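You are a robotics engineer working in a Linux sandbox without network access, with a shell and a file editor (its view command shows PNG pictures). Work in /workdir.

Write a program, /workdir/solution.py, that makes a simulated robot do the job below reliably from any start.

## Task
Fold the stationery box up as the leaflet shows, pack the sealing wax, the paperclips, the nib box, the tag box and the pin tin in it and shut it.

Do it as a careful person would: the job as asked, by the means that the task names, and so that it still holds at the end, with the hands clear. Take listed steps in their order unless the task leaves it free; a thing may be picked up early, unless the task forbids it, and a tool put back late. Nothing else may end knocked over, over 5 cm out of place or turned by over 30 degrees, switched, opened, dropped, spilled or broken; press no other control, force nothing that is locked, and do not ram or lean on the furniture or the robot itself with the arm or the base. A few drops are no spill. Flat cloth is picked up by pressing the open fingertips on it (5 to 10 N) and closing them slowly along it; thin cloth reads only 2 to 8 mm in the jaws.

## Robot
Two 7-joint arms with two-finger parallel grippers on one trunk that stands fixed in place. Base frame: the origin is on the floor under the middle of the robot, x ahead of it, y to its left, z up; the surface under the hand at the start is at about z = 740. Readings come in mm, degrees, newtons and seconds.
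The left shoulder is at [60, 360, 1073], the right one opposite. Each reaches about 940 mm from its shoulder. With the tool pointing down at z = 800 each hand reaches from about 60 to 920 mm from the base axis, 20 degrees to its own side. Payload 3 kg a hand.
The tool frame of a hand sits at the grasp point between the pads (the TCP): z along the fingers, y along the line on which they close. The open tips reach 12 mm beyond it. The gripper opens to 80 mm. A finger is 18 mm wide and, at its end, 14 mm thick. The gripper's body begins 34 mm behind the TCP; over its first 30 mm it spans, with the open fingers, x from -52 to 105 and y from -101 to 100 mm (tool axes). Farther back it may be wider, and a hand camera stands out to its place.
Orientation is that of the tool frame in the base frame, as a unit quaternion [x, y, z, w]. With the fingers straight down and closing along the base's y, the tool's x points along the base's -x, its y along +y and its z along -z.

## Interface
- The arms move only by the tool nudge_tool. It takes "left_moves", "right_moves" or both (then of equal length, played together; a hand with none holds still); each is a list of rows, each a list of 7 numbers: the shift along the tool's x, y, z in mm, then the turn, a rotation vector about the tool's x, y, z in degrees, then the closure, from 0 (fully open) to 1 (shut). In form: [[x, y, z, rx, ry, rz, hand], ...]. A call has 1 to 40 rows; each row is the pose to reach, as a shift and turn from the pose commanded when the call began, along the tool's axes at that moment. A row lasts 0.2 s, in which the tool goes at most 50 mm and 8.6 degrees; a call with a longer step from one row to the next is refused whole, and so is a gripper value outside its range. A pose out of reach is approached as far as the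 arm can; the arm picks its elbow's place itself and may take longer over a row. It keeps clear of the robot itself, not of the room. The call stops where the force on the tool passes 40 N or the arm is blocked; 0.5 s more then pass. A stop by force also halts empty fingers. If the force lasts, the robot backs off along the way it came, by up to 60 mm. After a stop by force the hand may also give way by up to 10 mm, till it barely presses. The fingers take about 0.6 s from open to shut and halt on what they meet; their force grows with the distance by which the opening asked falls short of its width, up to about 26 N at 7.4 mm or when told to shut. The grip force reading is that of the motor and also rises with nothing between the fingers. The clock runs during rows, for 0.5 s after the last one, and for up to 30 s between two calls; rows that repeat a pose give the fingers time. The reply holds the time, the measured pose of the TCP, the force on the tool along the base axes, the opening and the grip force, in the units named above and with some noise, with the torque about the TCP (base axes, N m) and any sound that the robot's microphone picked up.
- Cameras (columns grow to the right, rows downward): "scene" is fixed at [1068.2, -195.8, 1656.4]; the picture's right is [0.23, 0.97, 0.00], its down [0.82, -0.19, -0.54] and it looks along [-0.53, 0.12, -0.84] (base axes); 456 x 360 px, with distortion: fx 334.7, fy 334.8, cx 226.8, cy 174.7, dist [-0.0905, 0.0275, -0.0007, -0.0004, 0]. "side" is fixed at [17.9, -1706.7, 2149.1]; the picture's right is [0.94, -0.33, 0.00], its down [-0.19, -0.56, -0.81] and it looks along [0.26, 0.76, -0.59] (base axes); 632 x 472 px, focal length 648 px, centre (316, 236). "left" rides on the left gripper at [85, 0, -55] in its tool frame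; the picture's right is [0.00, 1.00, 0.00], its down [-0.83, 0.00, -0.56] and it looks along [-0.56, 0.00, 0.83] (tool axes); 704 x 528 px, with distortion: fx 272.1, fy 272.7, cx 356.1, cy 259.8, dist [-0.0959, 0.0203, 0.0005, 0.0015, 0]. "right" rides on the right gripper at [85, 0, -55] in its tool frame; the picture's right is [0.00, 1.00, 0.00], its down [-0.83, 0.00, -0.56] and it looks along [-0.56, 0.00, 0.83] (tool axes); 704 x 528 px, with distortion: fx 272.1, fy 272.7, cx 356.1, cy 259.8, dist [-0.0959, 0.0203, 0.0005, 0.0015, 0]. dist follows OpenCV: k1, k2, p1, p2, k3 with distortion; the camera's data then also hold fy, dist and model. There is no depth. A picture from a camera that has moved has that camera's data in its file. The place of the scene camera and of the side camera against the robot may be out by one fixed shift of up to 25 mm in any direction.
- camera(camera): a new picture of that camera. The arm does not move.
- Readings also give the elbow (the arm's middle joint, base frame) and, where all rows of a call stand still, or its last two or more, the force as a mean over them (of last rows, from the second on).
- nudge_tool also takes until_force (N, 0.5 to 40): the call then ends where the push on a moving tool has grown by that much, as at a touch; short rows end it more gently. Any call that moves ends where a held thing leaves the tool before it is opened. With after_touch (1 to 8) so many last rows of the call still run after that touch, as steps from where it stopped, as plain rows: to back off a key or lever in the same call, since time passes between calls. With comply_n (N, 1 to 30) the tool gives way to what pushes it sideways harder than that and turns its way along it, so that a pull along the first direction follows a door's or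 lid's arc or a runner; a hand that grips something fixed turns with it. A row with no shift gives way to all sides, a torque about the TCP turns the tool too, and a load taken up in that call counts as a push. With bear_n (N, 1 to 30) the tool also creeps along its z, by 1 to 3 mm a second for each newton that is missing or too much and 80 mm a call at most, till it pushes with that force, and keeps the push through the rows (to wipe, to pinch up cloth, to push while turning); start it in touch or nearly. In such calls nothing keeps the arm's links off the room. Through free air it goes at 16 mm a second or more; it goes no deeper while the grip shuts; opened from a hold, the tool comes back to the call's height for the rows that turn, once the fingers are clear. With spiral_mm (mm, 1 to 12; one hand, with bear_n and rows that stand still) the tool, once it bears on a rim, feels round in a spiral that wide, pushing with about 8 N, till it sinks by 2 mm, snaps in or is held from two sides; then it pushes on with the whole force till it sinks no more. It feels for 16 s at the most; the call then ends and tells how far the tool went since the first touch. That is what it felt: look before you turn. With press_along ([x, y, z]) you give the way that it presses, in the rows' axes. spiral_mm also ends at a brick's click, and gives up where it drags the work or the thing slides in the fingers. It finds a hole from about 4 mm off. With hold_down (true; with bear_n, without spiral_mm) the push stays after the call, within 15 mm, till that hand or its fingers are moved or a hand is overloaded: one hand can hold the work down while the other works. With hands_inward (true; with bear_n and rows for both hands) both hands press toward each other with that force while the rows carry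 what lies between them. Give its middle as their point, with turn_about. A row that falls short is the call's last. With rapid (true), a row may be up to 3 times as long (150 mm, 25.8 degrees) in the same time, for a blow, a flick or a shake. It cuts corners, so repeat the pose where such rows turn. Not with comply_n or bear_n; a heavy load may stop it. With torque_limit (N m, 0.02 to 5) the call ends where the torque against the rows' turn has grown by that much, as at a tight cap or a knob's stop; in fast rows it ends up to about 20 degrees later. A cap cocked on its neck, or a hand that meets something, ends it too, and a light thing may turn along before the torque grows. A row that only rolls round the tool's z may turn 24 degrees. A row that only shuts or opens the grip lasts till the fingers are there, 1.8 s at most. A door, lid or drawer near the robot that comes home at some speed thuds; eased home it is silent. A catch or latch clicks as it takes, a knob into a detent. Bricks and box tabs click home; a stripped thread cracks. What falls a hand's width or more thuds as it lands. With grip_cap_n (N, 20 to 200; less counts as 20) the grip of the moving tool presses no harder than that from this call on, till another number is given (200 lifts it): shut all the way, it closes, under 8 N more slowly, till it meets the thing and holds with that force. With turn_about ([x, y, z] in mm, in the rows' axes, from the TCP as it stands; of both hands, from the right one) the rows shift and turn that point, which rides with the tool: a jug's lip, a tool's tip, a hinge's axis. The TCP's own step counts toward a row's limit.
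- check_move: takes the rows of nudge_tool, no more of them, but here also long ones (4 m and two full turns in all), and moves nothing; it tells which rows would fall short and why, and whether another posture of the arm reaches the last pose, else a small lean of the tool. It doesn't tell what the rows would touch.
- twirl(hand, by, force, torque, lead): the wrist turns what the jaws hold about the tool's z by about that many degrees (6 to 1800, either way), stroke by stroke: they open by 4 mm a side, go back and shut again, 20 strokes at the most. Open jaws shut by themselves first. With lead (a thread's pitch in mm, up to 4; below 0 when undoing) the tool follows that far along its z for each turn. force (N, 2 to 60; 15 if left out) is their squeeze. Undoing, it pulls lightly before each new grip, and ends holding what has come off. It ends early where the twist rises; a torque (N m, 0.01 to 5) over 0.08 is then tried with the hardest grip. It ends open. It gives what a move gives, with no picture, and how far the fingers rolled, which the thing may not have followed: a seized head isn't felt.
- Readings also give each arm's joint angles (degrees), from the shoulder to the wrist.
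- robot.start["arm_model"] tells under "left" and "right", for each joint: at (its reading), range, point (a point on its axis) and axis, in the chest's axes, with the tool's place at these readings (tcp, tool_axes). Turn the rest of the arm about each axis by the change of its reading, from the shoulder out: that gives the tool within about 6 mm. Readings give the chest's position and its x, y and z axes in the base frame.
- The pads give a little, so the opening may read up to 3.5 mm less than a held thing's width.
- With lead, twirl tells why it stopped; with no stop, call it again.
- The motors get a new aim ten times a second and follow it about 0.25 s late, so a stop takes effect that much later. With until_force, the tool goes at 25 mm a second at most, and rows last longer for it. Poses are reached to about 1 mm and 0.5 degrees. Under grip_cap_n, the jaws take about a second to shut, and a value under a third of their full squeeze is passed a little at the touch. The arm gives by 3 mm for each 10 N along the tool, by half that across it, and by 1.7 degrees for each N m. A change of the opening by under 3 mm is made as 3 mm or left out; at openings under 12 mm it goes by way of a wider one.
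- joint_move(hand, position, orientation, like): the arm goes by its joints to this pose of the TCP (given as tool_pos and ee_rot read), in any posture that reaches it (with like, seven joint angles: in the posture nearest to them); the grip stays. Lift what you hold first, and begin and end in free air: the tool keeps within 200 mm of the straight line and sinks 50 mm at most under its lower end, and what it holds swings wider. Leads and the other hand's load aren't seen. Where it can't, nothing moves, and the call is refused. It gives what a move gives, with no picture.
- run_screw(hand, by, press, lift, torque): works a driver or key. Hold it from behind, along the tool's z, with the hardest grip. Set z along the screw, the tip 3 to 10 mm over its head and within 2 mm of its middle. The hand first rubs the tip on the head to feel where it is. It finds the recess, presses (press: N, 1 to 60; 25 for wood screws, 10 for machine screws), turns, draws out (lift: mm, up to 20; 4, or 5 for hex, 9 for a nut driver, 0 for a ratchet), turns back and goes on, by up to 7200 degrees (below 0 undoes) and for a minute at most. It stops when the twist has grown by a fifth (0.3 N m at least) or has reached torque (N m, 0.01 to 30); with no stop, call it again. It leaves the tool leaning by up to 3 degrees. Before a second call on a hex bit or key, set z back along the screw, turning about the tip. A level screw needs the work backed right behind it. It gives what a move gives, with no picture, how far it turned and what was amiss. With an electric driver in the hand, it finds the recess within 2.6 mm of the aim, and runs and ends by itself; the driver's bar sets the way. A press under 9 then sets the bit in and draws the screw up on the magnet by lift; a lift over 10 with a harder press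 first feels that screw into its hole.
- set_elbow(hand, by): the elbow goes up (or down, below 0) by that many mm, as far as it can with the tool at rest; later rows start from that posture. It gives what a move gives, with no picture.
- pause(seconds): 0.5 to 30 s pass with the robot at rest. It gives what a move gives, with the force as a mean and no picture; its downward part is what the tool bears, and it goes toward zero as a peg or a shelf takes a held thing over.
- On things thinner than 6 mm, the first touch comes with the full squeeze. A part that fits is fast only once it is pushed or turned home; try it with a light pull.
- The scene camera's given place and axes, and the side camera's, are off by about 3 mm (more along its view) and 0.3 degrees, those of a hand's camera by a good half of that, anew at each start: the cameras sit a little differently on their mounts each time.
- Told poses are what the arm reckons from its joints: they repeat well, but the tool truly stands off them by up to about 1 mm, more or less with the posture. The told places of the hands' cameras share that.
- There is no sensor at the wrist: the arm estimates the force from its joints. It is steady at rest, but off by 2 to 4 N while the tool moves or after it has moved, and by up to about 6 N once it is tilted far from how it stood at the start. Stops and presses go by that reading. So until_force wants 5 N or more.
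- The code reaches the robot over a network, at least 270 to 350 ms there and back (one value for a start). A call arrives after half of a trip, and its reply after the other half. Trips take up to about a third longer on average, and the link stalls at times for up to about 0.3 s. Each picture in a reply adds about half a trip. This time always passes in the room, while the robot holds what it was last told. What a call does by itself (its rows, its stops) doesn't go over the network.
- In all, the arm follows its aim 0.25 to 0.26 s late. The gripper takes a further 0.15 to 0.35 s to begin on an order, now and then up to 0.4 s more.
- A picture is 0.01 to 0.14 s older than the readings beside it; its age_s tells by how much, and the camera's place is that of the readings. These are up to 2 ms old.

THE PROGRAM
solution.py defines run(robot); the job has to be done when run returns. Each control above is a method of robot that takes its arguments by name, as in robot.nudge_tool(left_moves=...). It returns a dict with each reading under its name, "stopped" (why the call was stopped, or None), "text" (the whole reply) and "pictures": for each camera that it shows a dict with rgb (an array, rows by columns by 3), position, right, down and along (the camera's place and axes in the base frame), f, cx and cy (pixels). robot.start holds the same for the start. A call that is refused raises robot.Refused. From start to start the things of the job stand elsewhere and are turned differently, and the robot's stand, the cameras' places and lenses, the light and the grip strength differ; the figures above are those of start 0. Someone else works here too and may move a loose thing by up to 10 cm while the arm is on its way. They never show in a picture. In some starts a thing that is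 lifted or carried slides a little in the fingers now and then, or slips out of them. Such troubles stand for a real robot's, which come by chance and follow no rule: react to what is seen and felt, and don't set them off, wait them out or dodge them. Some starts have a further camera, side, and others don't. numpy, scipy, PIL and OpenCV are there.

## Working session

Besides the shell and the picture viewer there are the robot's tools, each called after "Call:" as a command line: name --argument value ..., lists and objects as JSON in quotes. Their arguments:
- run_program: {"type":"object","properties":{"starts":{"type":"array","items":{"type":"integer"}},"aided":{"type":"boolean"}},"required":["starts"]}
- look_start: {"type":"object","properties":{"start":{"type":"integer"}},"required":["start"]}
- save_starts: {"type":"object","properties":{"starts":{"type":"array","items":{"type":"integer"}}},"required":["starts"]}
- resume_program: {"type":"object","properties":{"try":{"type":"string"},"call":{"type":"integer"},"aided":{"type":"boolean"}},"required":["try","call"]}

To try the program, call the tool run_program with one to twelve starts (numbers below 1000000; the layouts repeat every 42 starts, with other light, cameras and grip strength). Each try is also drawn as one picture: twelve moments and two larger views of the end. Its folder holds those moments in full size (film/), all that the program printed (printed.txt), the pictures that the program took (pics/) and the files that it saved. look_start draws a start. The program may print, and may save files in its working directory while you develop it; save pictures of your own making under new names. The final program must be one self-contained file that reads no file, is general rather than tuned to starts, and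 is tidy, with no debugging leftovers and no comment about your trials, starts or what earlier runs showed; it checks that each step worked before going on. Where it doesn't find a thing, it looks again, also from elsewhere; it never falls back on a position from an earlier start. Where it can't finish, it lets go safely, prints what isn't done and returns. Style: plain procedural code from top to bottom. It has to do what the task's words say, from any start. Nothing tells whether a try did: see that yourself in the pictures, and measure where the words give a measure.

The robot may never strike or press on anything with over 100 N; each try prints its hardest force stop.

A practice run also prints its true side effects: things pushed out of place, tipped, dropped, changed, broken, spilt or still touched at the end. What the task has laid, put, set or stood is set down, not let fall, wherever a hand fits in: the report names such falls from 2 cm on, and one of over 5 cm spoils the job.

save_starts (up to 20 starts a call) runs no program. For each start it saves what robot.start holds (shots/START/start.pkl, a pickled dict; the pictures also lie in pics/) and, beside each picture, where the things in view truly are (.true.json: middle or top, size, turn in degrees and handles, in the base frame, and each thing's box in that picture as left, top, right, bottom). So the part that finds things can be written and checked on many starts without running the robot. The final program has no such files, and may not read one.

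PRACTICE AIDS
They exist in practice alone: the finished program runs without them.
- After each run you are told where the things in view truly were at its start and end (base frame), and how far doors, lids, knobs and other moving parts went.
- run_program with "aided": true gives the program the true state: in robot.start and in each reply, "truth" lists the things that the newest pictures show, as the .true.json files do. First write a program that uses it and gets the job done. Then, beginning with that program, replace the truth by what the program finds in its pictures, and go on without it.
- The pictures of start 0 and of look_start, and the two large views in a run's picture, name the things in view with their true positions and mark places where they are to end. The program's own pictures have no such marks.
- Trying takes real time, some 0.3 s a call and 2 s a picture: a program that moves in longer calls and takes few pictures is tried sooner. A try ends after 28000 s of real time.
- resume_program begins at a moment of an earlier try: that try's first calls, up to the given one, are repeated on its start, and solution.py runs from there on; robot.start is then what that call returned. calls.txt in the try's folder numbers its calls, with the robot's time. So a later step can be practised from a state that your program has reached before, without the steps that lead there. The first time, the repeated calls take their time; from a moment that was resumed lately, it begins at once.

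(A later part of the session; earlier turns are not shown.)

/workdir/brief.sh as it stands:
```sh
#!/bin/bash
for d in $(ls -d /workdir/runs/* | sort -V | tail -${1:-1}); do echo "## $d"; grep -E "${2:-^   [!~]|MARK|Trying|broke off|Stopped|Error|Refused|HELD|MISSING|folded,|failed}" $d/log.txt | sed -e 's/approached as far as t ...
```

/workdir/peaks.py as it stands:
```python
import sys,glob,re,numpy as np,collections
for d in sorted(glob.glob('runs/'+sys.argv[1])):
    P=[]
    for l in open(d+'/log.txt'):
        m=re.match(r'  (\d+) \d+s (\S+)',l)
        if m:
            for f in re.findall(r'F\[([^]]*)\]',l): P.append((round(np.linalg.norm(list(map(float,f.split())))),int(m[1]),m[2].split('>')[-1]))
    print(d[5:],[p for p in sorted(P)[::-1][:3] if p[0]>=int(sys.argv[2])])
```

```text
truly, at the end (base frame, mm): stationery box middle [614.0, -69.0, 741.0], turned 0.0 degrees; sealing wax middle [577.0, -70.0, 752.0], turned 180.0 degrees; stationery box inside top [614.0, -68.0, 743.0], turned 0.0 degrees; paperclips middle [579.0, -24.0, 753.0], turned 0.0 degrees; nib box middle [577.0, -111.0, 752.0], turned 0.0 degrees; tag box middle [658.0, -94.0, 752.0], turned -91.0 degrees; pin tin middle [655.0, -28.0, 753.0], turned -46.0 degrees; stationery box wall top middle [614.0, -148.0, 790.0], turned to 80.3 degrees (shut 90.0, open 0.0); stationery box left front ear middle [546.0, -147.0, 766.0], turned to 89.6 degrees (shut 90.0, open 0.0); stationery box front wall middle [614.0, -151.0, 766.0], turned to 89.5 degrees (shut 90.0, open 0.0); stationery box inner wall middle [614.0, -144.0, 767.0], turned to 98.8 degrees (shut 90.0, open 0.0); stationery box lid flap middle [614.0, -140.0, 763.0], turned to 86.1 degrees (shut 90.0, open 0.0); stationery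 box lid middle [614.0, -63.0, 786.0], turned to 93.8 degrees (shut 90.0, open 0.0); stationery box left side middle [517.0, -69.0, 766.0], turned to 89.9 degrees (shut 90.0, open 0.0); stationery box left lid wing middle [522.0, -65.0, 768.0], turned to 90.1 degrees (shut 90.0, open 0.0); stationery box right front ear middle [681.0, -148.0, 766.0], turned to 89.6 degrees (shut 90.0, open 0.0)
truly, parts that move: stationery box lid turns from 90 (shut) to 0 (open) degrees: 0 at the start, -1.1 to 93.8 on the way, 93.8 at the end; stationery box left lid wing turns from 90 (shut) to 0 (open) degrees: 0 at the start, 0 to 158.3 on the way, 90.1 at the end; stationery box back wall turns from 90 (shut) to 0 (open) degrees: -0 at the start, -0.1 to 90.5 on the way, 88.6 at the end; stationery box lid flap turns from 90 (shut) to 0 (open) degrees: 0 at the start, 0 to 136.6 on the way, 86.1 at the end; stationery box left back ear turns from 90 (shut) to 0 (open) degrees: 0 at the start, -30.9 to 149.7 on the way, 87.7 at the end; stationery box left front ear turns from 90 (shut) to 0 (open) degrees: -0 at the start, -25.7 to 146 on the way, 89.6 at the end; stationery box right lid wing turns from 90 (shut) to 0 (open) degrees: 0 at the start, 0 to 161.1 on the way, 94.8 at the end; stationery box left side turns from 90 (shut) to 0 (open) degrees: 0 at the start, 0 to 147.4 on the way, 89.9 at the end

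start 148: the program ran to its end; ended at 1207 s after 511 calls; force stops 0; side effects: none; picture: runs/096_start148/film.png
truly, at the start (base frame, mm): stationery box middle [700.0, -35.0, 741.0], turned -12.0 degrees; sealing wax middle [564.0, -255.0, 749.0], turned 148.0 degrees; stationery box inside top [700.0, -33.0, 743.0], turned -12.0 degrees; paperclips middle [721.0, -416.0, 750.0], turned -105.0 degrees; nib box middle [564.0, 213.0, 749.0], turned -131.0 degrees; tag box middle [637.0, 330.0, 749.0], turned -32.0 degrees; pin tin middle [539.0, -340.0, 750.0], turned -161.0 degrees; stationery box inner wall middle [666.0, -191.0, 741.0], turned to 0.0 degrees (shut 90.0, open 0.0); stationery box left lid wing middle [636.0, 193.0, 741.0], turned to 0.0 degrees (shut 90.0, open 0.0); stationery box left back ear middle [604.0, 93.0, 741.0], turned to 0.0 degrees (shut 90.0, open 0.0); stationery box left front ear middle [559.0, -114.0, 741.0], turned to -0.0 degrees (shut 90.0, open 0.0); stationery box wall top middle [672.0, -165.0, 741.0], turned to -0.0 degrees (shut 90.0, open 0.0); stationery box front wall middle [678.0, -138.0, 741.0], turned to -0.0 degrees (shut 90.0, open 0.0); stationery box lid middle [743.0, 167.0, 741.0], turned to 0.0 degrees (shut 90.0, open 0.0); stationery box back wall middle [722.0, 69.0, 741.0], turned to -0.0 degrees (shut 90.0, open 0.0); stationery box left side middle [582.0, -9.0, 741.0], turned to 0.0 degrees (shut 90.0, open 0.0)
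truly, at the end (base frame, mm): stationery box middle [638.0, -70.0, 741.0], turned -7.0 degrees; sealing wax middle [600.0, -66.0, 752.0], turned 173.0 degrees; stationery box inside top [638.0, -69.0, 743.0], turned -7.0 degrees; paperclips middle [610.0, -22.0, 753.0], turned -6.0 degrees; nib box middle [596.0, -109.0, 752.0], turned 173.0 degrees; tag box middle [678.0, -101.0, 752.0], turned -97.0 degrees; pin tin middle [686.0, -35.0, 753.0], turned -119.0 degrees; stationery box wall top middle [628.0, -148.0, 790.0], turned to 80.0 degrees (shut 90.0, open 0.0); stationery box left front ear middle [561.0, -140.0, 766.0], turned to 89.6 degrees (shut 90.0, open 0.0); stationery box front wall middle [628.0, -152.0, 766.0], turned to 89.5 degrees (shut 90.0, open 0.0); stationery box inner wall middle [629.0, -145.0, 767.0], turned to 99.0 degrees (shut 90.0, open 0.0); stationery box lid flap middle [629.0, -140.0, 763.0], turned to 85.0 degrees (shut 90.0, open 0.0); stationery box lid middle [638.0, -63.0, 786.0], turned to 94.8 degrees (shut 90.0, open 0.0); stationery box left side middle [542.0, -59.0, 766.0], turned to 90.0 degrees (shut 90.0, open 0.0); stationery box right front ear middle [695.0, -156.0, 766.0], turned to 89.6 degrees (shut 90.0, open 0.0); stationery box left lid wing middle [547.0, -55.0, 768.0], turned to 89.8 degrees (shut 90.0, open 0.0)
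truly, parts that move: stationery box inner wall turns from 90 (shut) to 0 (open) degrees: 0 at the start, -0.6 to 113.6 on the way, 99 at the end; stationery box left lid wing turns from 90 (shut) to 0 (open) degrees: 0 at the start, 0 to 160.4 on the way, 89.8 at the end; stationery box left back ear turns from 90 (shut) to 0 (open) degrees: 0 at the start, -30.8 to 149.8 on the way, 87.8 at the end; stationery box left front ear turns from 90 (shut) to 0 (open) degrees: -0 at the start, -26.6 to 148.2 on the way, 89.6 at the end; stationery box wall top turns from 90 (shut) to 0 (open) degrees: -0 at the start, -0.3 to 98.5 on the way, 80 at the end; stationery box front wall turns from 90 (shut) to 0 (open) degrees: -0 at the start, -0 to 90.6 on the way, 89.5 at the end; stationery box lid turns from 90 (shut) to 0 (open) degrees: 0 at the start, 0 to 94.8 on the way, 94.8 at the end; stationery box back wall turns from 90 (shut) to 0 (open) degrees: -0 at the start, -0.3 to 89.9 on the way, 87.7 at the end

start 149: the program ran to its end; ended at 342 s after 193 calls; force stops 0; side effects: none; picture: runs/096_start149/film.png
truly, at the start (base frame, mm): stationery box middle [579.0, 39.0, 741.0], turned 52.0 degrees; sealing wax middle [591.0, -209.0, 749.0], turned -142.0 degrees; stationery box inside top [577.0, 40.0, 743.0], turned 52.0 degrees; paperclips middle [744.0, -204.0, 750.0], turned 159.0 degrees; nib box middle [425.0, 371.0, 749.0], turned -15.0 degrees; tag box middle [655.0, 451.0, 749.0], turned -156.0 degrees; pin tin middle [784.0, -289.0, 750.0], turned -58.0 degrees; stationery box left front ear middle [589.0, -122.0, 741.0], turned to -0.0 degrees (shut 90.0, open 0.0); stationery box right back ear middle [570.0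, 199.0, 741.0], turned to 0.0 degrees (shut 90.0, open 0.0); stationery box left side middle [504.0, -56.0, 741.0], turned to 0.0 degrees (shut 90.0, open 0.0); stationery box right lid wing middle [482.0, 255.0, 741.0], turned to 0.0 degrees (shut 90.0, open 0.0); stationery box right side middle [653.0, 134.0, 741.0], turned to 0.0 degrees (shut 90.0, open 0.0); stationery box back wall middle [495.0, 104.0, 741.0], turned to -0.0 degrees (shut 90.0, open 0.0); stationery box wall top middle [684.0, -43.0, 741.0], turned to -0.0 degrees (shut 90.0, open 0.0); stationery box inner wall middle [705.0, -59.0, 741.0], turned to -0.0 degrees (shut 90.0, open 0.0); stationery box front wall middle [662.0, -26.0, 741.0], turned to -0.0 degrees (shut 90.0, open 0.0)
truly, at the end (base frame, mm): stationery box middle [529.0, -85.0, 742.0], turned 38.0 degrees; sealing wax middle [680.0, -344.0, 749.0], turned -142.0 degrees; stationery box inside top [528.0, -83.0, 743.0], turned 38.0 degrees; paperclips middle [774.0, -379.0, 750.0], turned 160.0 degrees; nib box middle [425.0, 371.0, 749.0], turned -15.0 degrees; tag box middle [655.0, 451.0, 749.0], turned -156.0 degrees; pin tin middle [784.0, -289.0, 750.0], turned -58.0 degrees; stationery box left front ear middle [501.0, -244.0, 742.0], turned to 0.0 degrees (shut 90.0, open 0.0); stationery box wall top middle [612.0, -189.0, 742.0], turned to -0.0 degrees (shut 90.0, open 0.0); stationery box front wall middle [595.0, -168.0, 742.0], turned to 0.0 degrees (shut 90.0, open 0.0); stationery box inner wall middle [628.0, -210.0, 742.0], turned to -0.0 degrees (shut 90.0, open 0.0); stationery box right lid wing middle [486.0, 148.0, 742.0], turned to 0.0 degrees (shut 90.0, open 0.0); stationery box left side middle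 [434.0, -160.0, 742.0], turned to 0.0 degrees (shut 90.0, open 0.0); stationery box right back ear middle [558.0, 73.0, 742.0], turned to -0.0 degrees (shut 90.0, open 0.0); stationery box right front ear middle [690.0, -94.0, 742.0], turned to 0.0 degrees (shut 90.0, open 0.0); stationery box lid middle [401.0, 77.0, 741.0], turned to 0.0 degrees (shut 90.0, open 0.0)
truly, parts that move: stationery box left front ear turns from 90 (shut) to 0 (open) degrees: -0 at the start, -0 to -0 on the way, 0 at the end; stationery box right back ear turns from 90 (shut) to 0 (open) degrees: 0 at the start, 0 to 0 on the way, -0 at the end; stationery box left side turns from 90 (shut) to 0 (open) degrees: 0 at the start, 0 to 0 on the way, 0 at the end; stationery box right lid wing turns from 90 (shut) to 0 (open) degrees: 0 at the start, 0 to 0 on the way, 0 at the end; stationery box right side turns from 90 (shut) to 0 (open) degrees: 0 at the start, 0 to 0 on the way, 0 at the end; stationery box back wall turns from 90 (shut) to 0 (open) degrees: -0 at the start, -0 to -0 on the way, -0 at the end; stationery box wall top turns from 90 (shut) to 0 (open) degrees: -0 at the start, -0 to -0 on the way, -0 at the end; stationery box inner wall turns from 90 (shut) to 0 (open) degrees: -0 at the start, -0 to -0 on the way, -0 at the end

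start 150: the program ran to its end; ended at 1122 s after 478 calls; force stops 0; side effects: none; picture: runs/096_start150/film.png
truly, at the start (base frame, mm): stationery box middle [620.0, 1.0, 741.0], turned 14.0 degrees; sealing wax middle [431.0, -139.0, 749.0], turned 83.0 degrees; stationery box inside top [620.0, 3.0, 743.0], turned 14.0 degrees; paperclips middle [617.0, -250.0, 750.0], turned -91.0 degrees; nib box middle [501.0, 370.0, 749.0], turned 124.0 degrees; tag box middle [483.0, 559.0, 749.0], turned 3.0 degrees; pin tin middle [478.0, -370.0, 750.0], turned 47.0 degrees; stationery box lid flap middle [549.0, 295.0, 741.0], turned to 0.0 degrees (shut 90.0, open 0.0); stationery box inner wall middle [657.0, -154.0, 741.0], turned to 0.0 degrees (shut 90.0, open 0.0); stationery box wall top middle [651.0, -128.0, 741.0], turned to -0.0 degrees (shut 90.0, open 0.0); stationery box lid middle [572.0, 202.0, 741.0], turned to 0.0 degrees (shut 90.0, open 0.0); stationery box front wall middle [645.0, -102.0, 741.0], turned to -0.0 degrees (shut 90.0, open 0.0); stationery box left front ear middle [528.0, -131.0, 741.0], turned to -0.0 degrees (shut 90.0, open 0.0); stationery box right lid wing middle [679.0, 231.0, 741.0], turned to 0.0 degrees (shut 90.0, open 0.0); stationery box left lid wing middle [464.0, 179.0, 741.0], turned to 0.0 degrees (shut 90.0, open 0.0); stationery box right front ear middle [762.0, -75.0, 741.0], turned to -0.0 degrees (shut 90.0, open 0.0)
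truly, at the end (base frame, mm): stationery box middle [581.0, -76.0, 741.0], turned 1.0 degrees; sealing wax middle [546.0, -77.0, 752.0], turned 1.0 degrees; stationery box inside top [581.0, -74.0, 743.0], turned 1.0 degrees; paperclips middle [544.0, -31.0, 753.0], turned 1.0 degrees; nib box middle [545.0, -119.0, 752.0], turned 1.0 degrees; tag box middle [627.0, -99.0, 752.0], turned -89.0 degrees; pin tin middle [622.0, -35.0, 753.0], turned 99.0 degrees; stationery box wall top middle [583.0, -154.0, 790.0], turned to 79.8 degrees (shut 90.0, open 0.0); stationery box left front ear middle [515.0, -156.0, 765.0], turned to 89.6 degrees (shut 90.0, open 0.0); stationery box front wall middle [583.0, -157.0, 766.0], turned to 89.5 degrees (shut 90.0, open 0.0); stationery box inner wall middle [582.0, -150.0, 767.0], turned to 99.2 degrees (shut 90.0, open 0.0); stationery box lid flap middle [582.0, -147.0, 763.0], turned to 87.2 degrees (shut 90.0, open 0.0); stationery box lid middle [581.0, -70.0, 786.0], turned to 92.9 degrees (shut 90.0, open 0.0); stationery box left lid wing middle [489.0, -75.0, 768.0], turned to 90.0 degrees (shut 90.0, open 0.0); stationery box left side middle [484.0, -78.0, 766.0], turned to 90.1 degrees (shut 90.0, open 0.0); stationery box right side middle [677.0, -73.0, 766.0], turned to 89.5 degrees (shut 90.0, open 0.0)
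truly, parts that move: stationery box lid flap turns from 90 (shut) to 0 (open) degrees: 0 at the start, 0 to 135.5 on the way, 87.2 at the end; stationery box inner wall turns from 90 (shut) to 0 (open) degrees: 0 at the start, 0 to 110.2 on the way, 99.2 at the end; stationery box wall top turns from 90 (shut) to 0 (open) degrees: -0 at the start, -0.1 to 97.5 on the way, 79.8 at the end; stationery box lid turns from 90 (shut) to 0 (open) degrees: 0 at the start, -0.1 to 92.9 on the way, 92.9 at the end; stationery box front wall turns from 90 (shut) to 0 (open) degrees: -0 at the start, -0 to 90.5 on the way, 89.5 at the end; stationery box left front ear turns from 90 (shut) to 0 (open) degrees: -0 at the start, -25.2 to 148.9 on the way, 89.6 at the end; stationery box right lid wing turns from 90 (shut) to 0 (open) degrees: 0 at the start, 0 to 158.9 on the way, 93.5 at the end; stationery box left lid wing turns from 90 (shut) to 0 (open) degrees: 0 at the start, 0 to 161.2 on the way, 90 at the end
```

```bash
cd /workdir && ./brief.sh 12 '^   ! .*(leant|limit|blocked)|broke off|Stopped|Error|MISSING|failed' | grep -v '^$'; grep -c "MARK.*fold" runs/096*/log.txt | sed 's/.*start//;s/.log.txt//' | tr '\n' ' '; python3 peaks.py '096*' 32 | grep -v '\[\]'
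```

```text
## /workdir/runs/096_start139
## /workdir/runs/096_start140
A step broke off: stopped in row 18 (left hand): the held thing left the tool
## /workdir/runs/096_start141
## /workdir/runs/096_start142
THINGS 59 tag box MISSING 0.4s
THINGS 102 tag box MISSING 0.4s
THINGS 135 tag box MISSING 0.5s
THINGS 169 tag box MISSING 0.5s
THINGS 203 tag box MISSING 0.4s
THINGS 270 tag box MISSING 0.4s
THINGS 300 tag box MISSING 0.4s
THINGS 341 tag box MISSING 0.4s
THINGS 402 tag box MISSING 0.4s
THINGS 478 tag box MISSING 0.4s
THINGS 514 tag box MISSING 0.4s
A step broke off: the nib box has moved.
## /workdir/runs/096_start143
A step broke off: the nib box has moved.
## /workdir/runs/096_start144
A step broke off: the sealing wax has moved.
A step broke off: stopped in row 13 (left hand): the held thing left the tool
A step broke off: stopped in row 6 (left hand): the held thing left the tool
## /workdir/runs/096_start145
## /workdir/runs/096_start146
## /workdir/runs/096_start147
## /workdir/runs/096_start148
## /workdir/runs/096_start149
Stopped, because the blank does not slide into place. Not done: placing the blank, folding the box, packing it, shutting it.
## /workdir/runs/096_start150
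A step broke off: the nib box has moved.
139:11 140:10 141:10 142:10 143:10 144:10 145:10 146:10 147:10 148:11 149:0 150:10 
```

```bash
cd /workdir && cat src/45_blank.py
```

```text
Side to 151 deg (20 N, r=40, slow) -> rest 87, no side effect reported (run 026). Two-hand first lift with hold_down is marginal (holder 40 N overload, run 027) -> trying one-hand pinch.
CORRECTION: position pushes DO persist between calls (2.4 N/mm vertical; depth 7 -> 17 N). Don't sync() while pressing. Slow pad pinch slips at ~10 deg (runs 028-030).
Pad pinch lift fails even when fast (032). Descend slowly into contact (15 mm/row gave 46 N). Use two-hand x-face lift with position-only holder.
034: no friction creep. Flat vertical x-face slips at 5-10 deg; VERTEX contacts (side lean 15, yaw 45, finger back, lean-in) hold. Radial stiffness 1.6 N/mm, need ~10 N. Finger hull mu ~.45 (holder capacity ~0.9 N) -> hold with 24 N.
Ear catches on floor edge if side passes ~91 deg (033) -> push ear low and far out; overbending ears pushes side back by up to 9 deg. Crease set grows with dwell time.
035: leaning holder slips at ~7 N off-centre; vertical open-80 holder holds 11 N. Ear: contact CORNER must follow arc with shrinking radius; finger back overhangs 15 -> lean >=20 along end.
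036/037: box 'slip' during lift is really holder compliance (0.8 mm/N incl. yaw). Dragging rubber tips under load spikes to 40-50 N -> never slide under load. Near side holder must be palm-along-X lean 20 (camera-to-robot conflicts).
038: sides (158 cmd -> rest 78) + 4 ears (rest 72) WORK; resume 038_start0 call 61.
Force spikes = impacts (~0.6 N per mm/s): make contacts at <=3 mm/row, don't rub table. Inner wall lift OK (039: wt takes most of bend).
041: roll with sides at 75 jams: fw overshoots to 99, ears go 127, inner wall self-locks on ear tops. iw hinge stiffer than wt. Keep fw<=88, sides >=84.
[ctx4] dwell>=5s gives rest=0.6*max.


# -------------------------------------------------------- placing the blank

DRAG_POINTS = np.array([(0., -65., 0.), (0., 210., 0.)])


def working_place():
    """Where the blank lies square between the arms, well on the table and in the open."""
    def cost(state):
        support = at_points(job.to_edge, in_base(
            state, [(x, y, 0) for x in (-SIDE_X, SIDE_X) for y in (-180, 300)])).min()
        room = job.to_obstacle[footprint(solids_of('box', state))].min()
        return (abs(state['x'] - 570) + 5 * abs(state['yaw'] - square) + 10 * max(25 - support, 0)
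                + 1.5 * max(55 - support, 0) * (state['x'] < 630) + 3 * max(80 - room, 0))

    square = 180 * round(job.box['yaw'] / 180)
    return min(({'x': x, 'y': -70 * cos_sin(square)[0], 'yaw': square + askew}
                for x in range(500, 700, 10) for askew in range(-8, 9, 2)), key=cost)


def strokes_to(goal):
    """Drags that take the blank to the goal, and the cells that it sweeps on the way.

    While one of the two drag points is moved, the other trails after it.
    """
    state, strokes, solids = job.box, [], []
    for _ in range(8):
        ends = in_base(state, DRAG_POINTS)
        ways = in_base(goal, DRAG_POINTS) - ends
        lengths = np.linalg.norm(ways, axis=1)
        if lengths.max() < 10:
            break
        pulling = ways @ unit(ends[1] - ends[0]) * (-1, 1)
        end = np.argmax(lengths + 0.4 * pulling - 1000 * (at_points(job.to_edge, ends) < 30))
        way = ways[end] * min(1, 170 / lengths[end])
        for _ in range(10):
            ends = in_base(state, DRAG_POINTS)
            ends[end] += way / 10
            along = unit(ends[1] - ends[0])
            x, y, _ = ends[end] - DRAG_POINTS[end][1] * along
            state = {'x': x, 'y': y, 'yaw': np.degrees(np.arctan2(-along[0], along[1]))}
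            solids += solids_of('box', state)
        strokes.append((DRAG_POINTS[end], way, state))
    return strokes, footprint(solids)


def drag(point, way, outcome):
    """Drags a point of the blank under a lightly pressing fingertip, allowing for its slip."""
    hand = hand_at(point)
    stance = point, attitude(near_side(), unit(near_side() + unit(point)), 15), 0
    hover({hand: standing(*stance), other(hand): home_of(other(hand), standing(*stance))})
    press(hand, standing(*stance), 8)
    move(hand, job.aim[hand]._replace(position=job.aim[hand].position + 1.12 * way), step=9, rest=1)
    job.box = outcome


def place_blank():
    goal = working_place()
    for _ in range(14):
        make_room(room_for_folding(goal) | (distance_to(strokes_to(goal)[1]) < 15))
        strokes, _ = strokes_to(goal)
        if not strokes:
            return
        attempt(drag, *strokes[0])
        look_from_home()
    raise Trouble('the blank does not slide into place')
```

```bash
cd /workdir && cat runs/096_start149/log.txt | cut -c1-220 | head -120; cat runs/096_start149/printed.txt | tail; cat tp.py
```

```text
  1 1s run>begin |l [602.1 269.7 308.5] F[0 0 0] w80 |r [530.5 -250.2 269.0] F[0 0 0] w80 | 578.6 39.2 51.9
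  2 3s find_everything>survey |l [479.9 310.2 338.2] F[ 2 -2  0] w80 |r [479.7 -190.4 338.3] F[0 0 1] w80 | 
  5 8s find_everything>survey |l [600.1 320.4 288.4] F[-1  0  1] w80 |r [599.5 -200.0 288.4] F[ 0 -2 -2] w80 | 
  8 14s find_everything>survey |l [519.9 289.9 253.2] F[-1  0  0] w80 |r [520.3 -170.7 253.3] F[ 0 -1  0] w80 | 
THINGS 10 sealing wax [-189.8 -163.2 9.0] yaw166 tilt0 err[0.2 -0.6 0.0 0.0]; paperclips [-91.4 -281.7 10.0] yaw106 tilt0 err[1.1 -0.9 0.0 0.0]; nib box [167.4 326.9 9.0] yaw113 tilt0 err[-0.6 2.5 0.0 0.0]; tag box [372.
DO 10 put_aside right sealing wax [-189.8 -163.2 9.0]
  11 20s pick>come_over |l [125.4 147.5 253.0] F[-1  1  0] w80 |r [-189.9 -163.3 208.1] F[ 0  1 -1] w80 | 
  13 22s put_aside>pick |r [-190.7 -163.6 58.7] F[ 0  1 -1] w54 | 
  15 25s put_aside>pick |r [-190.1 -162.2 44.4] F[1 0 1] w54 | 
  16 27s pick>lower |r [-189.6 -162.8 10.0] F[-2  1  0] w54 | 
  17 28s pick>lower |r [-189.9 -162.3 4.2] F[-1  0 -1] w54 | 
  18 31s pick>set_width |r [-189.9 -162.3 4.2] F[-1  0 -1] w39 g21 | 
   = 18 sealing wax held [-0.3 1.2 7.2 0.0]
  19 35s put_aside>carry |l [125.4 147.5 253.1] F[-1  1 -1] w80 |r [-242.3 -316.5 24.4] F[ 1 -1 -3] w39 | 
  20 37s put_aside>lower |r [-241.7 -315.8 8.3] F[-1 -1 -2] w39 | 
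  21 38s put_aside>lower |r [-241.6 -316.1 4.4] F[0 0 0] w39 | 
  22 40s let_go>set_width |r [-241.8 -316.0 3.4] F[0 0 0] w46 g0 | 
   = 22 sealing wax free [680.0 -344.0 9.0 0.0]
  23 42s put_aside>let_go |r [-241.8 -316.4 33.8] F[ 0 -1 -2] w46 | 
  24 46s _>look_down |l [125.4 147.5 253.0] F[-1  1 -1] w80 |r [-207.9 -360.0 207.3] F[1 1 0] w80 | 
  26 49s _>look_down |l [125.4 147.4 253.0] F[0 1 0] w80 |r [-158.7 -212.4 207.5] F[ 1 -1 -1] w80 | 
  28 53s _>look_down |l [125.4 147.5 253.1] F[ 0  1 -1] w80 |r [-370.5 -379.4 207.5] F[ 0 -1 -1] w80 | 
SEEN 29 sealing wax [-241.0 -315.2 9.0] yaw166 tilt0 err[-0.4 0.5 0.0 0.0] 1.2s
MARK 29 53s down [13  2  0] [-5 -7  3]
DO 29 put_aside right paperclips [-91.4 -281.7 10.0]
  30 58s pick>come_over |l [125.4 147.5 253.0] F[0 0 0] w80 |r [-91.7 -280.7 207.7] F[ 1 -1  0] w80 | 
  32 63s put_aside>pick |r [-93.2 -283.0 59.4] F[-1 -1  0] w54 | 
  34 65s put_aside>pick |r [-90.3 -281.1 45.5] F[-2 -1 -1] w54 | 
  35 68s pick>lower |r [-90.2 -281.1 10.4] F[-1  1  0] w54 | 
  36 69s pick>lower |r [-90.2 -280.9 5.5] F[-2  1  0] w54 | 
  37 72s pick>set_width |r [-90.2 -280.9 5.5] F[-1  1  0] w39 g22 | 
   = 37 paperclips held [1.4 0.0 7.5 0.0]
  38 76s put_aside>carry |l [125.4 147.5 253.1] F[-1  0 -1] w80 |r [-209.9 -413.2 25.4] F[1 0 0] w39 | 
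  39 77s put_aside>lower |r [-211.5 -412.7 9.4] F[0 0 0] w39 | 
  40 79s put_aside>lower |r [-211.1 -413.0 5.6] F[0 0 1] w39 | 
  41 81s let_go>set_width |r [-211.2 -412.8 4.9] F[ 1 -1  1] w46 g0 | 
   = 41 paperclips free [774.0 -379.0 10.0 0.0]
  42 83s put_aside>let_go |r [-211.7 -412.7 35.1] F[ 0 -1 -1] w46 | 
  43 86s _>look_down |l [125.4 147.5 253.1] F[-1  1  0] w80 |r [-189.9 -440.0 208.1] F[-2  0  2] w80 | 
  45 90s _>look_down |l [125.4 147.5 253.1] F[-1  1  0] w80 |r [-127.4 -308.6 207.7] F[ 1 -2 -1] w80 | 
  47 93s _>look_down |l [125.4 147.5 253.0] F[0 0 0] w80 |r [-340.7 -474.8 207.6] F[ 0  2 -2] w80 | 
SEEN 48 paperclips [-211.6 -412.1 10.0] yaw107 tilt0 err[0.0 -0.9 0.0 0.0] 1.2s
MARK 48 93s down [13  2  0] [ -5 -10   6]
  49 100s drag>hover |l [217.9 219.7 252.9] F[-1 -1  1] w80 |r [-0.2 -64.6 87.2] F[ 0  0 -2] | 
LOOK 51 579.9 38.9 52.0 ERR 1.3 -0.3 0.1 0.2s
  52 103s drag>press |r [-0.1 -65.2 10.7] F[-1  0  2] | 
  53 105s drag>press |r [0.2 -65.7 7.0] F[-3 -1  6] | 
  54 107s drag>press |r [0.5 -65.9 6.8] F[-4  0  7] | 
  55 112s attempt>drag |r [-159.2 -104.7 6.6] F[2 1 7] | 529.6 -93.2 38.5
  56 116s look_from_home>go_home |l [179.0 384.0 252.9] F[0 0 1] w80 |r [-67.7 -136.8 253.9] F[ 1  2 -2] w80 | 
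  57 118s look_from_home>go_home |l [128.9 277.2 253.1] F[0 1 0] w80 |r [-67.7 -136.7 253.9] F[ 1  1 -1] w80 | 
LOOK 59 528.8 -93.6 38.2 ERR 0.1 0.5 -0.1 0.2s
MARK 59 118s place_blank [13  2  0] [ 0 15  1]
  60 122s drag>hover |l [209.4 247.9 253.1] F[0 1 0] w80 |r [0.3 -65.9 89.1] F[1 1 2] w10 | 
LOOK 62 529.6 -94.4 38.3 ERR 0.8 -0.4 -0.0 0.2s
  63 126s drag>press |r [0.1 -65.3 10.8] F[-1 -2  1] | 
  64 128s drag>press |r [0.4 -64.5 6.3] F[-5 -1  7] | 
  65 129s attempt>drag |r [6.7 -57.6 6.3] F[-3 -3  6] | 529.2 -85.4 38.7
  66 133s look_from_home>go_home |l [209.4 235.8 252.8] F[-1  1  0] w80 |r [-82.4 -118.5 253.8] F[ 0 -1  1] w80 | 
  67 134s look_from_home>go_home |l [209.4 235.8 252.9] F[-1  1  0] w80 |r [-82.3 -118.5 253.6] F[0 0 1] w80 | 
LOOK 69 528.9 -85.1 38.6 ERR -0.1 0.0 0.2 0.2s
MARK 69 134s place_blank [13  2  1] [ 1 14  1]
  70 139s drag>hover |l [205.3 239.1 253.0] F[-2  0  0] w80 |r [-0.4 -64.7 88.2] F[0 0 0] w10 | 
LOOK 72 529.6 -85.7 38.6 ERR 0.8 -0.7 0.1 0.2s
  73 143s drag>press |r [-0.3 -65.0 11.4] F[-1  1  0] | 
  74 145s drag>press |r [-0.1 -65.1 6.5] F[-2  1  8] | 
  75 146s attempt>drag |r [0.8 -64.7 6.3] F[-3  0  7] | 
  76 150s look_from_home>go_home |l [205.0 238.1 253.2] F[-2  0  1] w80 |r [-83.1 -120.4 252.8] F[-1  0  0] w80 | 
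  77 151s look_from_home>go_home |l [205.0 238.1 253.3] F[-2  0  1] w80 |r [-83.0 -120.2 252.5] F[-1  0  0] w80 | 
LOOK 79 529.6 -84.3 38.7 ERR 0.6 0.4 -0.1 0.2s
MARK 79 151s place_blank [13  2  1] [ 0 16  2]
  80 156s drag>hover |l [204.3 239.3 252.4] F[-3  1  0] w80 |r [-0.9 -64.4 87.4] F[ 3 -1 -1] w10 | 
LOOK 82 530.1 -85.0 38.7 ERR 0.9 -0.4 -0.1 0.2s
  83 159s drag>press |r [-0.4 -65.8 11.2] F[ 0 -1  0] | 
  84 161s drag>press |r [0.4 -65.6 6.6] F[-2  2  6] | 
  85 163s attempt>drag |r [0.4 -65.6 6.6] F[-1  1  7] | 
  86 166s look_from_home>go_home |l [204.4 238.8 253.2] F[-2  1  0] w80 |r [-83.4 -121.6 253.2] F[0 0 0] w80 | 
  87 168s look_from_home>go_home |l [204.4 238.8 253.2] F[-2  1  0] w80 |r [-83.4 -121.4 252.9] F[0 0 0] w80 | 
LOOK 89 529.1 -84.4 38.6 ERR 0.1 0.2 -0.2 0.2s
MARK 89 168s place_blank [13  2  0] [-2 17  2]
  90 172s drag>hover |l [204.6 238.9 253.1] F[-2  1  0] w80 |r [0.6 -64.2 88.3] F[ 1 -1 -1] w13 | 
LOOK 92 529.6 -85.1 38.6 ERR 0.6 -0.5 -0.3 0.2s
  93 176s drag>press |r [-0.4 -65.6 11.5] F[0 1 0] | 
  94 178s drag>press |r [0.2 -64.9 6.4] F[-2  2  7] | 
  95 179s attempt>drag |r [0.2 -64.9 6.4] F[-3  2  7] | 
  96 183s look_from_home>go_home |l [204.8 238.1 252.8] F[-2  1  0] w80 |r [-82.3 -120.5 253.4] F[ 1 -2  0] w80 | 
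  97 184s look_from_home>go_home |l [204.7 238.2 252.8] F[-2  1  0] w80 |r [-82.3 -120.4 253.2] F[ 1 -1  0] w80 | 
LOOK 99 529.2 -84.6 38.6 ERR 0.2 0.5 0.2 0.2s
MARK 99 184s place_blank [13  2  0] [-2 18  1]
  100 189s drag>hover |l [203.8 239.6 253.2] F[-2  0  0] w80 |r [0.3 -64.6 88.9] F[ 1 -1  2] w10 | 
LOOK 102 529.6 -85.4 38.6 ERR 0.8 -0.4 0.0 0.2s
  103 192s drag>press |r [0.1 -65.0 10.5] F[-1  0  0] | 
  104 195s drag>press |r [0.1 -65.0 6.4] F[-2  1  7] | 
  105 196s attempt>drag |r [0.1 -65.0 6.3] F[-2  1  6] | 
  106 200s look_from_home>go_home |l [205.8 238.8 252.8] F[-1  0  0] w80 |r [-83.1 -121.8 252.5] F[2 1 0] w80 | 
  107 201s look_from_home>go_home |l [205.7 238.8 252.8] F[-1  0 -1] w80 |r [-83.2 -121.8 252.3] F[2 1 0] w80 | 
LOOK 109 529.4 -85.1 38.6 ERR 0.4 0.2 -0.3 0.2s
MARK 109 201s place_blank [13  2  0] [-4 19  2]
  110 205s drag>hover |l [204.5 239.8 253.2] F[0 0 0] w80 |r [0.1 -65.2 88.7] F[0 0 0] w11 | 
LOOK 112 529.9 -85.8 38.6 ERR 0.7 -0.4 -0.2 0.2s
  113 209s drag>press |r [0.5 -65.1 11.2] F[ 0 -1  0] | 
  114 211s drag>press |r [0.3 -65.2 6.3] F[-1  0  7] | 
  115 212s attempt>drag |r [0.3 -65.2 6.2] F[-3 -2  6] | 
  116 216s look_from_home>go_home |l [204.8 238.6 253.1] F[-1  1  1] w80 |r [-83.9 -120.4 252.3] F[ 2 -1 -1] w80 | 
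  117 217s look_from_home>go_home |l [204.8 238.6 253.1] F[-1  1  1] w80 |r [-83.9 -120.1 252.1] F[ 2 -1 -1] w80 | 
LOOK 119 529.0 -84.9 38.5 ERR -0.0 0.1 0.1 0.2s
MARK 119 217s place_blank [13  2  0] [-8 23  2]
  120 222s drag>hover |l [204.5 239.6 253.1] F[0 1 2] w80 |r [0.1 -65.9 88.3] F[ 1 -2 -2] w10 | 
LOOK 122 530.0 -85.7 38.5 ERR 1.2 -0.7 -0.0 0.2s
  123 225s drag>press |r [0.3 -64.7 11.5] F[-1 -1  2] | 
  124 228s drag>press |r [0.4 -65.2 6.6] F[-3  2  6] | 
  125 229s drag>press |r [0.4 -65.2 6.3] F[-3  2  9] | 
  126 230s attempt>drag |r [0.4 -65.2 6.3] F[-3  2  9] | 
  127 234s look_from_home>go_home |l [204.5 238.8 252.7] F[0 1 1] w80 |r [-82.3 -119.8 253.9] F[ 1  1 -1] w80 | 
  128 235s look_from_home>go_home |l [204.5 238.8 252.7] F[0 1 1] w80 |r [-82.4 -120.0 253.6] F[1 1 0] w80 | 
LOOK 130 529.1 -85.8 38.4 ERR 0.1 0.2 -0.0 0.2s
MARK 130 235s place_blank [13  2  0] [-7 22  2]
  131 240s drag>hover |l [204.9 240.5 252.9] F[0 2 1] w80 |r [0.4 -64.3 88.0] F[ 1  2 -1] w10 | 
LOOK 133 529.7 -86.7 38.4 ERR 0.7 -0.7 -0.0 0.2s
  134 243s drag>press |r [0.0 -65.3 11.1] F[0 0 0] | 
import time,sys
from data import *
exec(''.join(open(f).read() for f in sorted(glob.glob('src/*.py'))))
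ims=[]
def pick(hand,name,ways):
    p,size=best_grip(hand,name,ways); job.aim[hand]=p; job.nm=name
    print('   ',name,'size',size,'lean',round(np.degrees(np.arccos(-p.axes[2,2]))),'cam',p.axes[:,0].round(1))
def move(*a,**k): pass
def carry(h,*p): job.things[job.nm]['x']+=(p[1].position-p[0].position)[0]; job.things[job.nm]['y']+=(p[1].position-p[0].position)[1]
lower=let_go=move
def look_from_home(*a): pass
for d in sorted(glob.glob(sys.argv[1])):
    k=int(d.split('start')[1]); job.table_tint={}; job.mount={}; job.things={}; job.packed=[]; job.aim={}
    fs=[f for f in hand_pics(d) if '/000' not in f][:6]
    views=[make_view(f.split('_')[-1][:-4],pic(f)) for f in fs]
    find_blank(views); find_table(views); m=find_things(views,THINGS); t=time.time()
    way=[job.box,working_place()]; print(k,m,{a:round(b) for a,b in way[-1].items()},round(time.time()-t,1))
    st,swept=strokes_to(way[-1]); print('   ',[(int(a[1]),*map(int,b[:2])) for a,b in st]); busy=room_for_folding(way[-1]) | (distance_to(swept) < 15)
    print('    sweep clearance',job.to_obstacle[swept].min().round(),'start',job.to_obstacle[footprint(solids_of('box',way[0]))].min().round(),'end',job.to_obstacle[footprint(solids_of('box',way[-1]))].min().round())
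    im=np.zeros(GRID.shape,'u1'); im[job.to_edge>0]=(120,120,40); im[busy]+=40; im[job.to_obstacle==0]=(0,0,200); im[footprint(solids_of('box',way[0]))]=(0,100,140);im[footprint(solids_of('box',way[-1]))]+=np.uint8([0,80,100])
    im[footprint(others_than(''))]=(255,0,0)
    make_room(busy); im[footprint(others_than(''))]=255
    im=im[::-1,::-1].copy(); cv2.putText(im,str(k),(2,14),0,.5,(255,255,255)); ims.append(im)
ims+=[0*im]*(-len(ims)%4)
cv2.imwrite('pics/m8.png',np.vstack([np.hstack(ims[i:i+4]) for i in range(0,len(ims),4)]))
```

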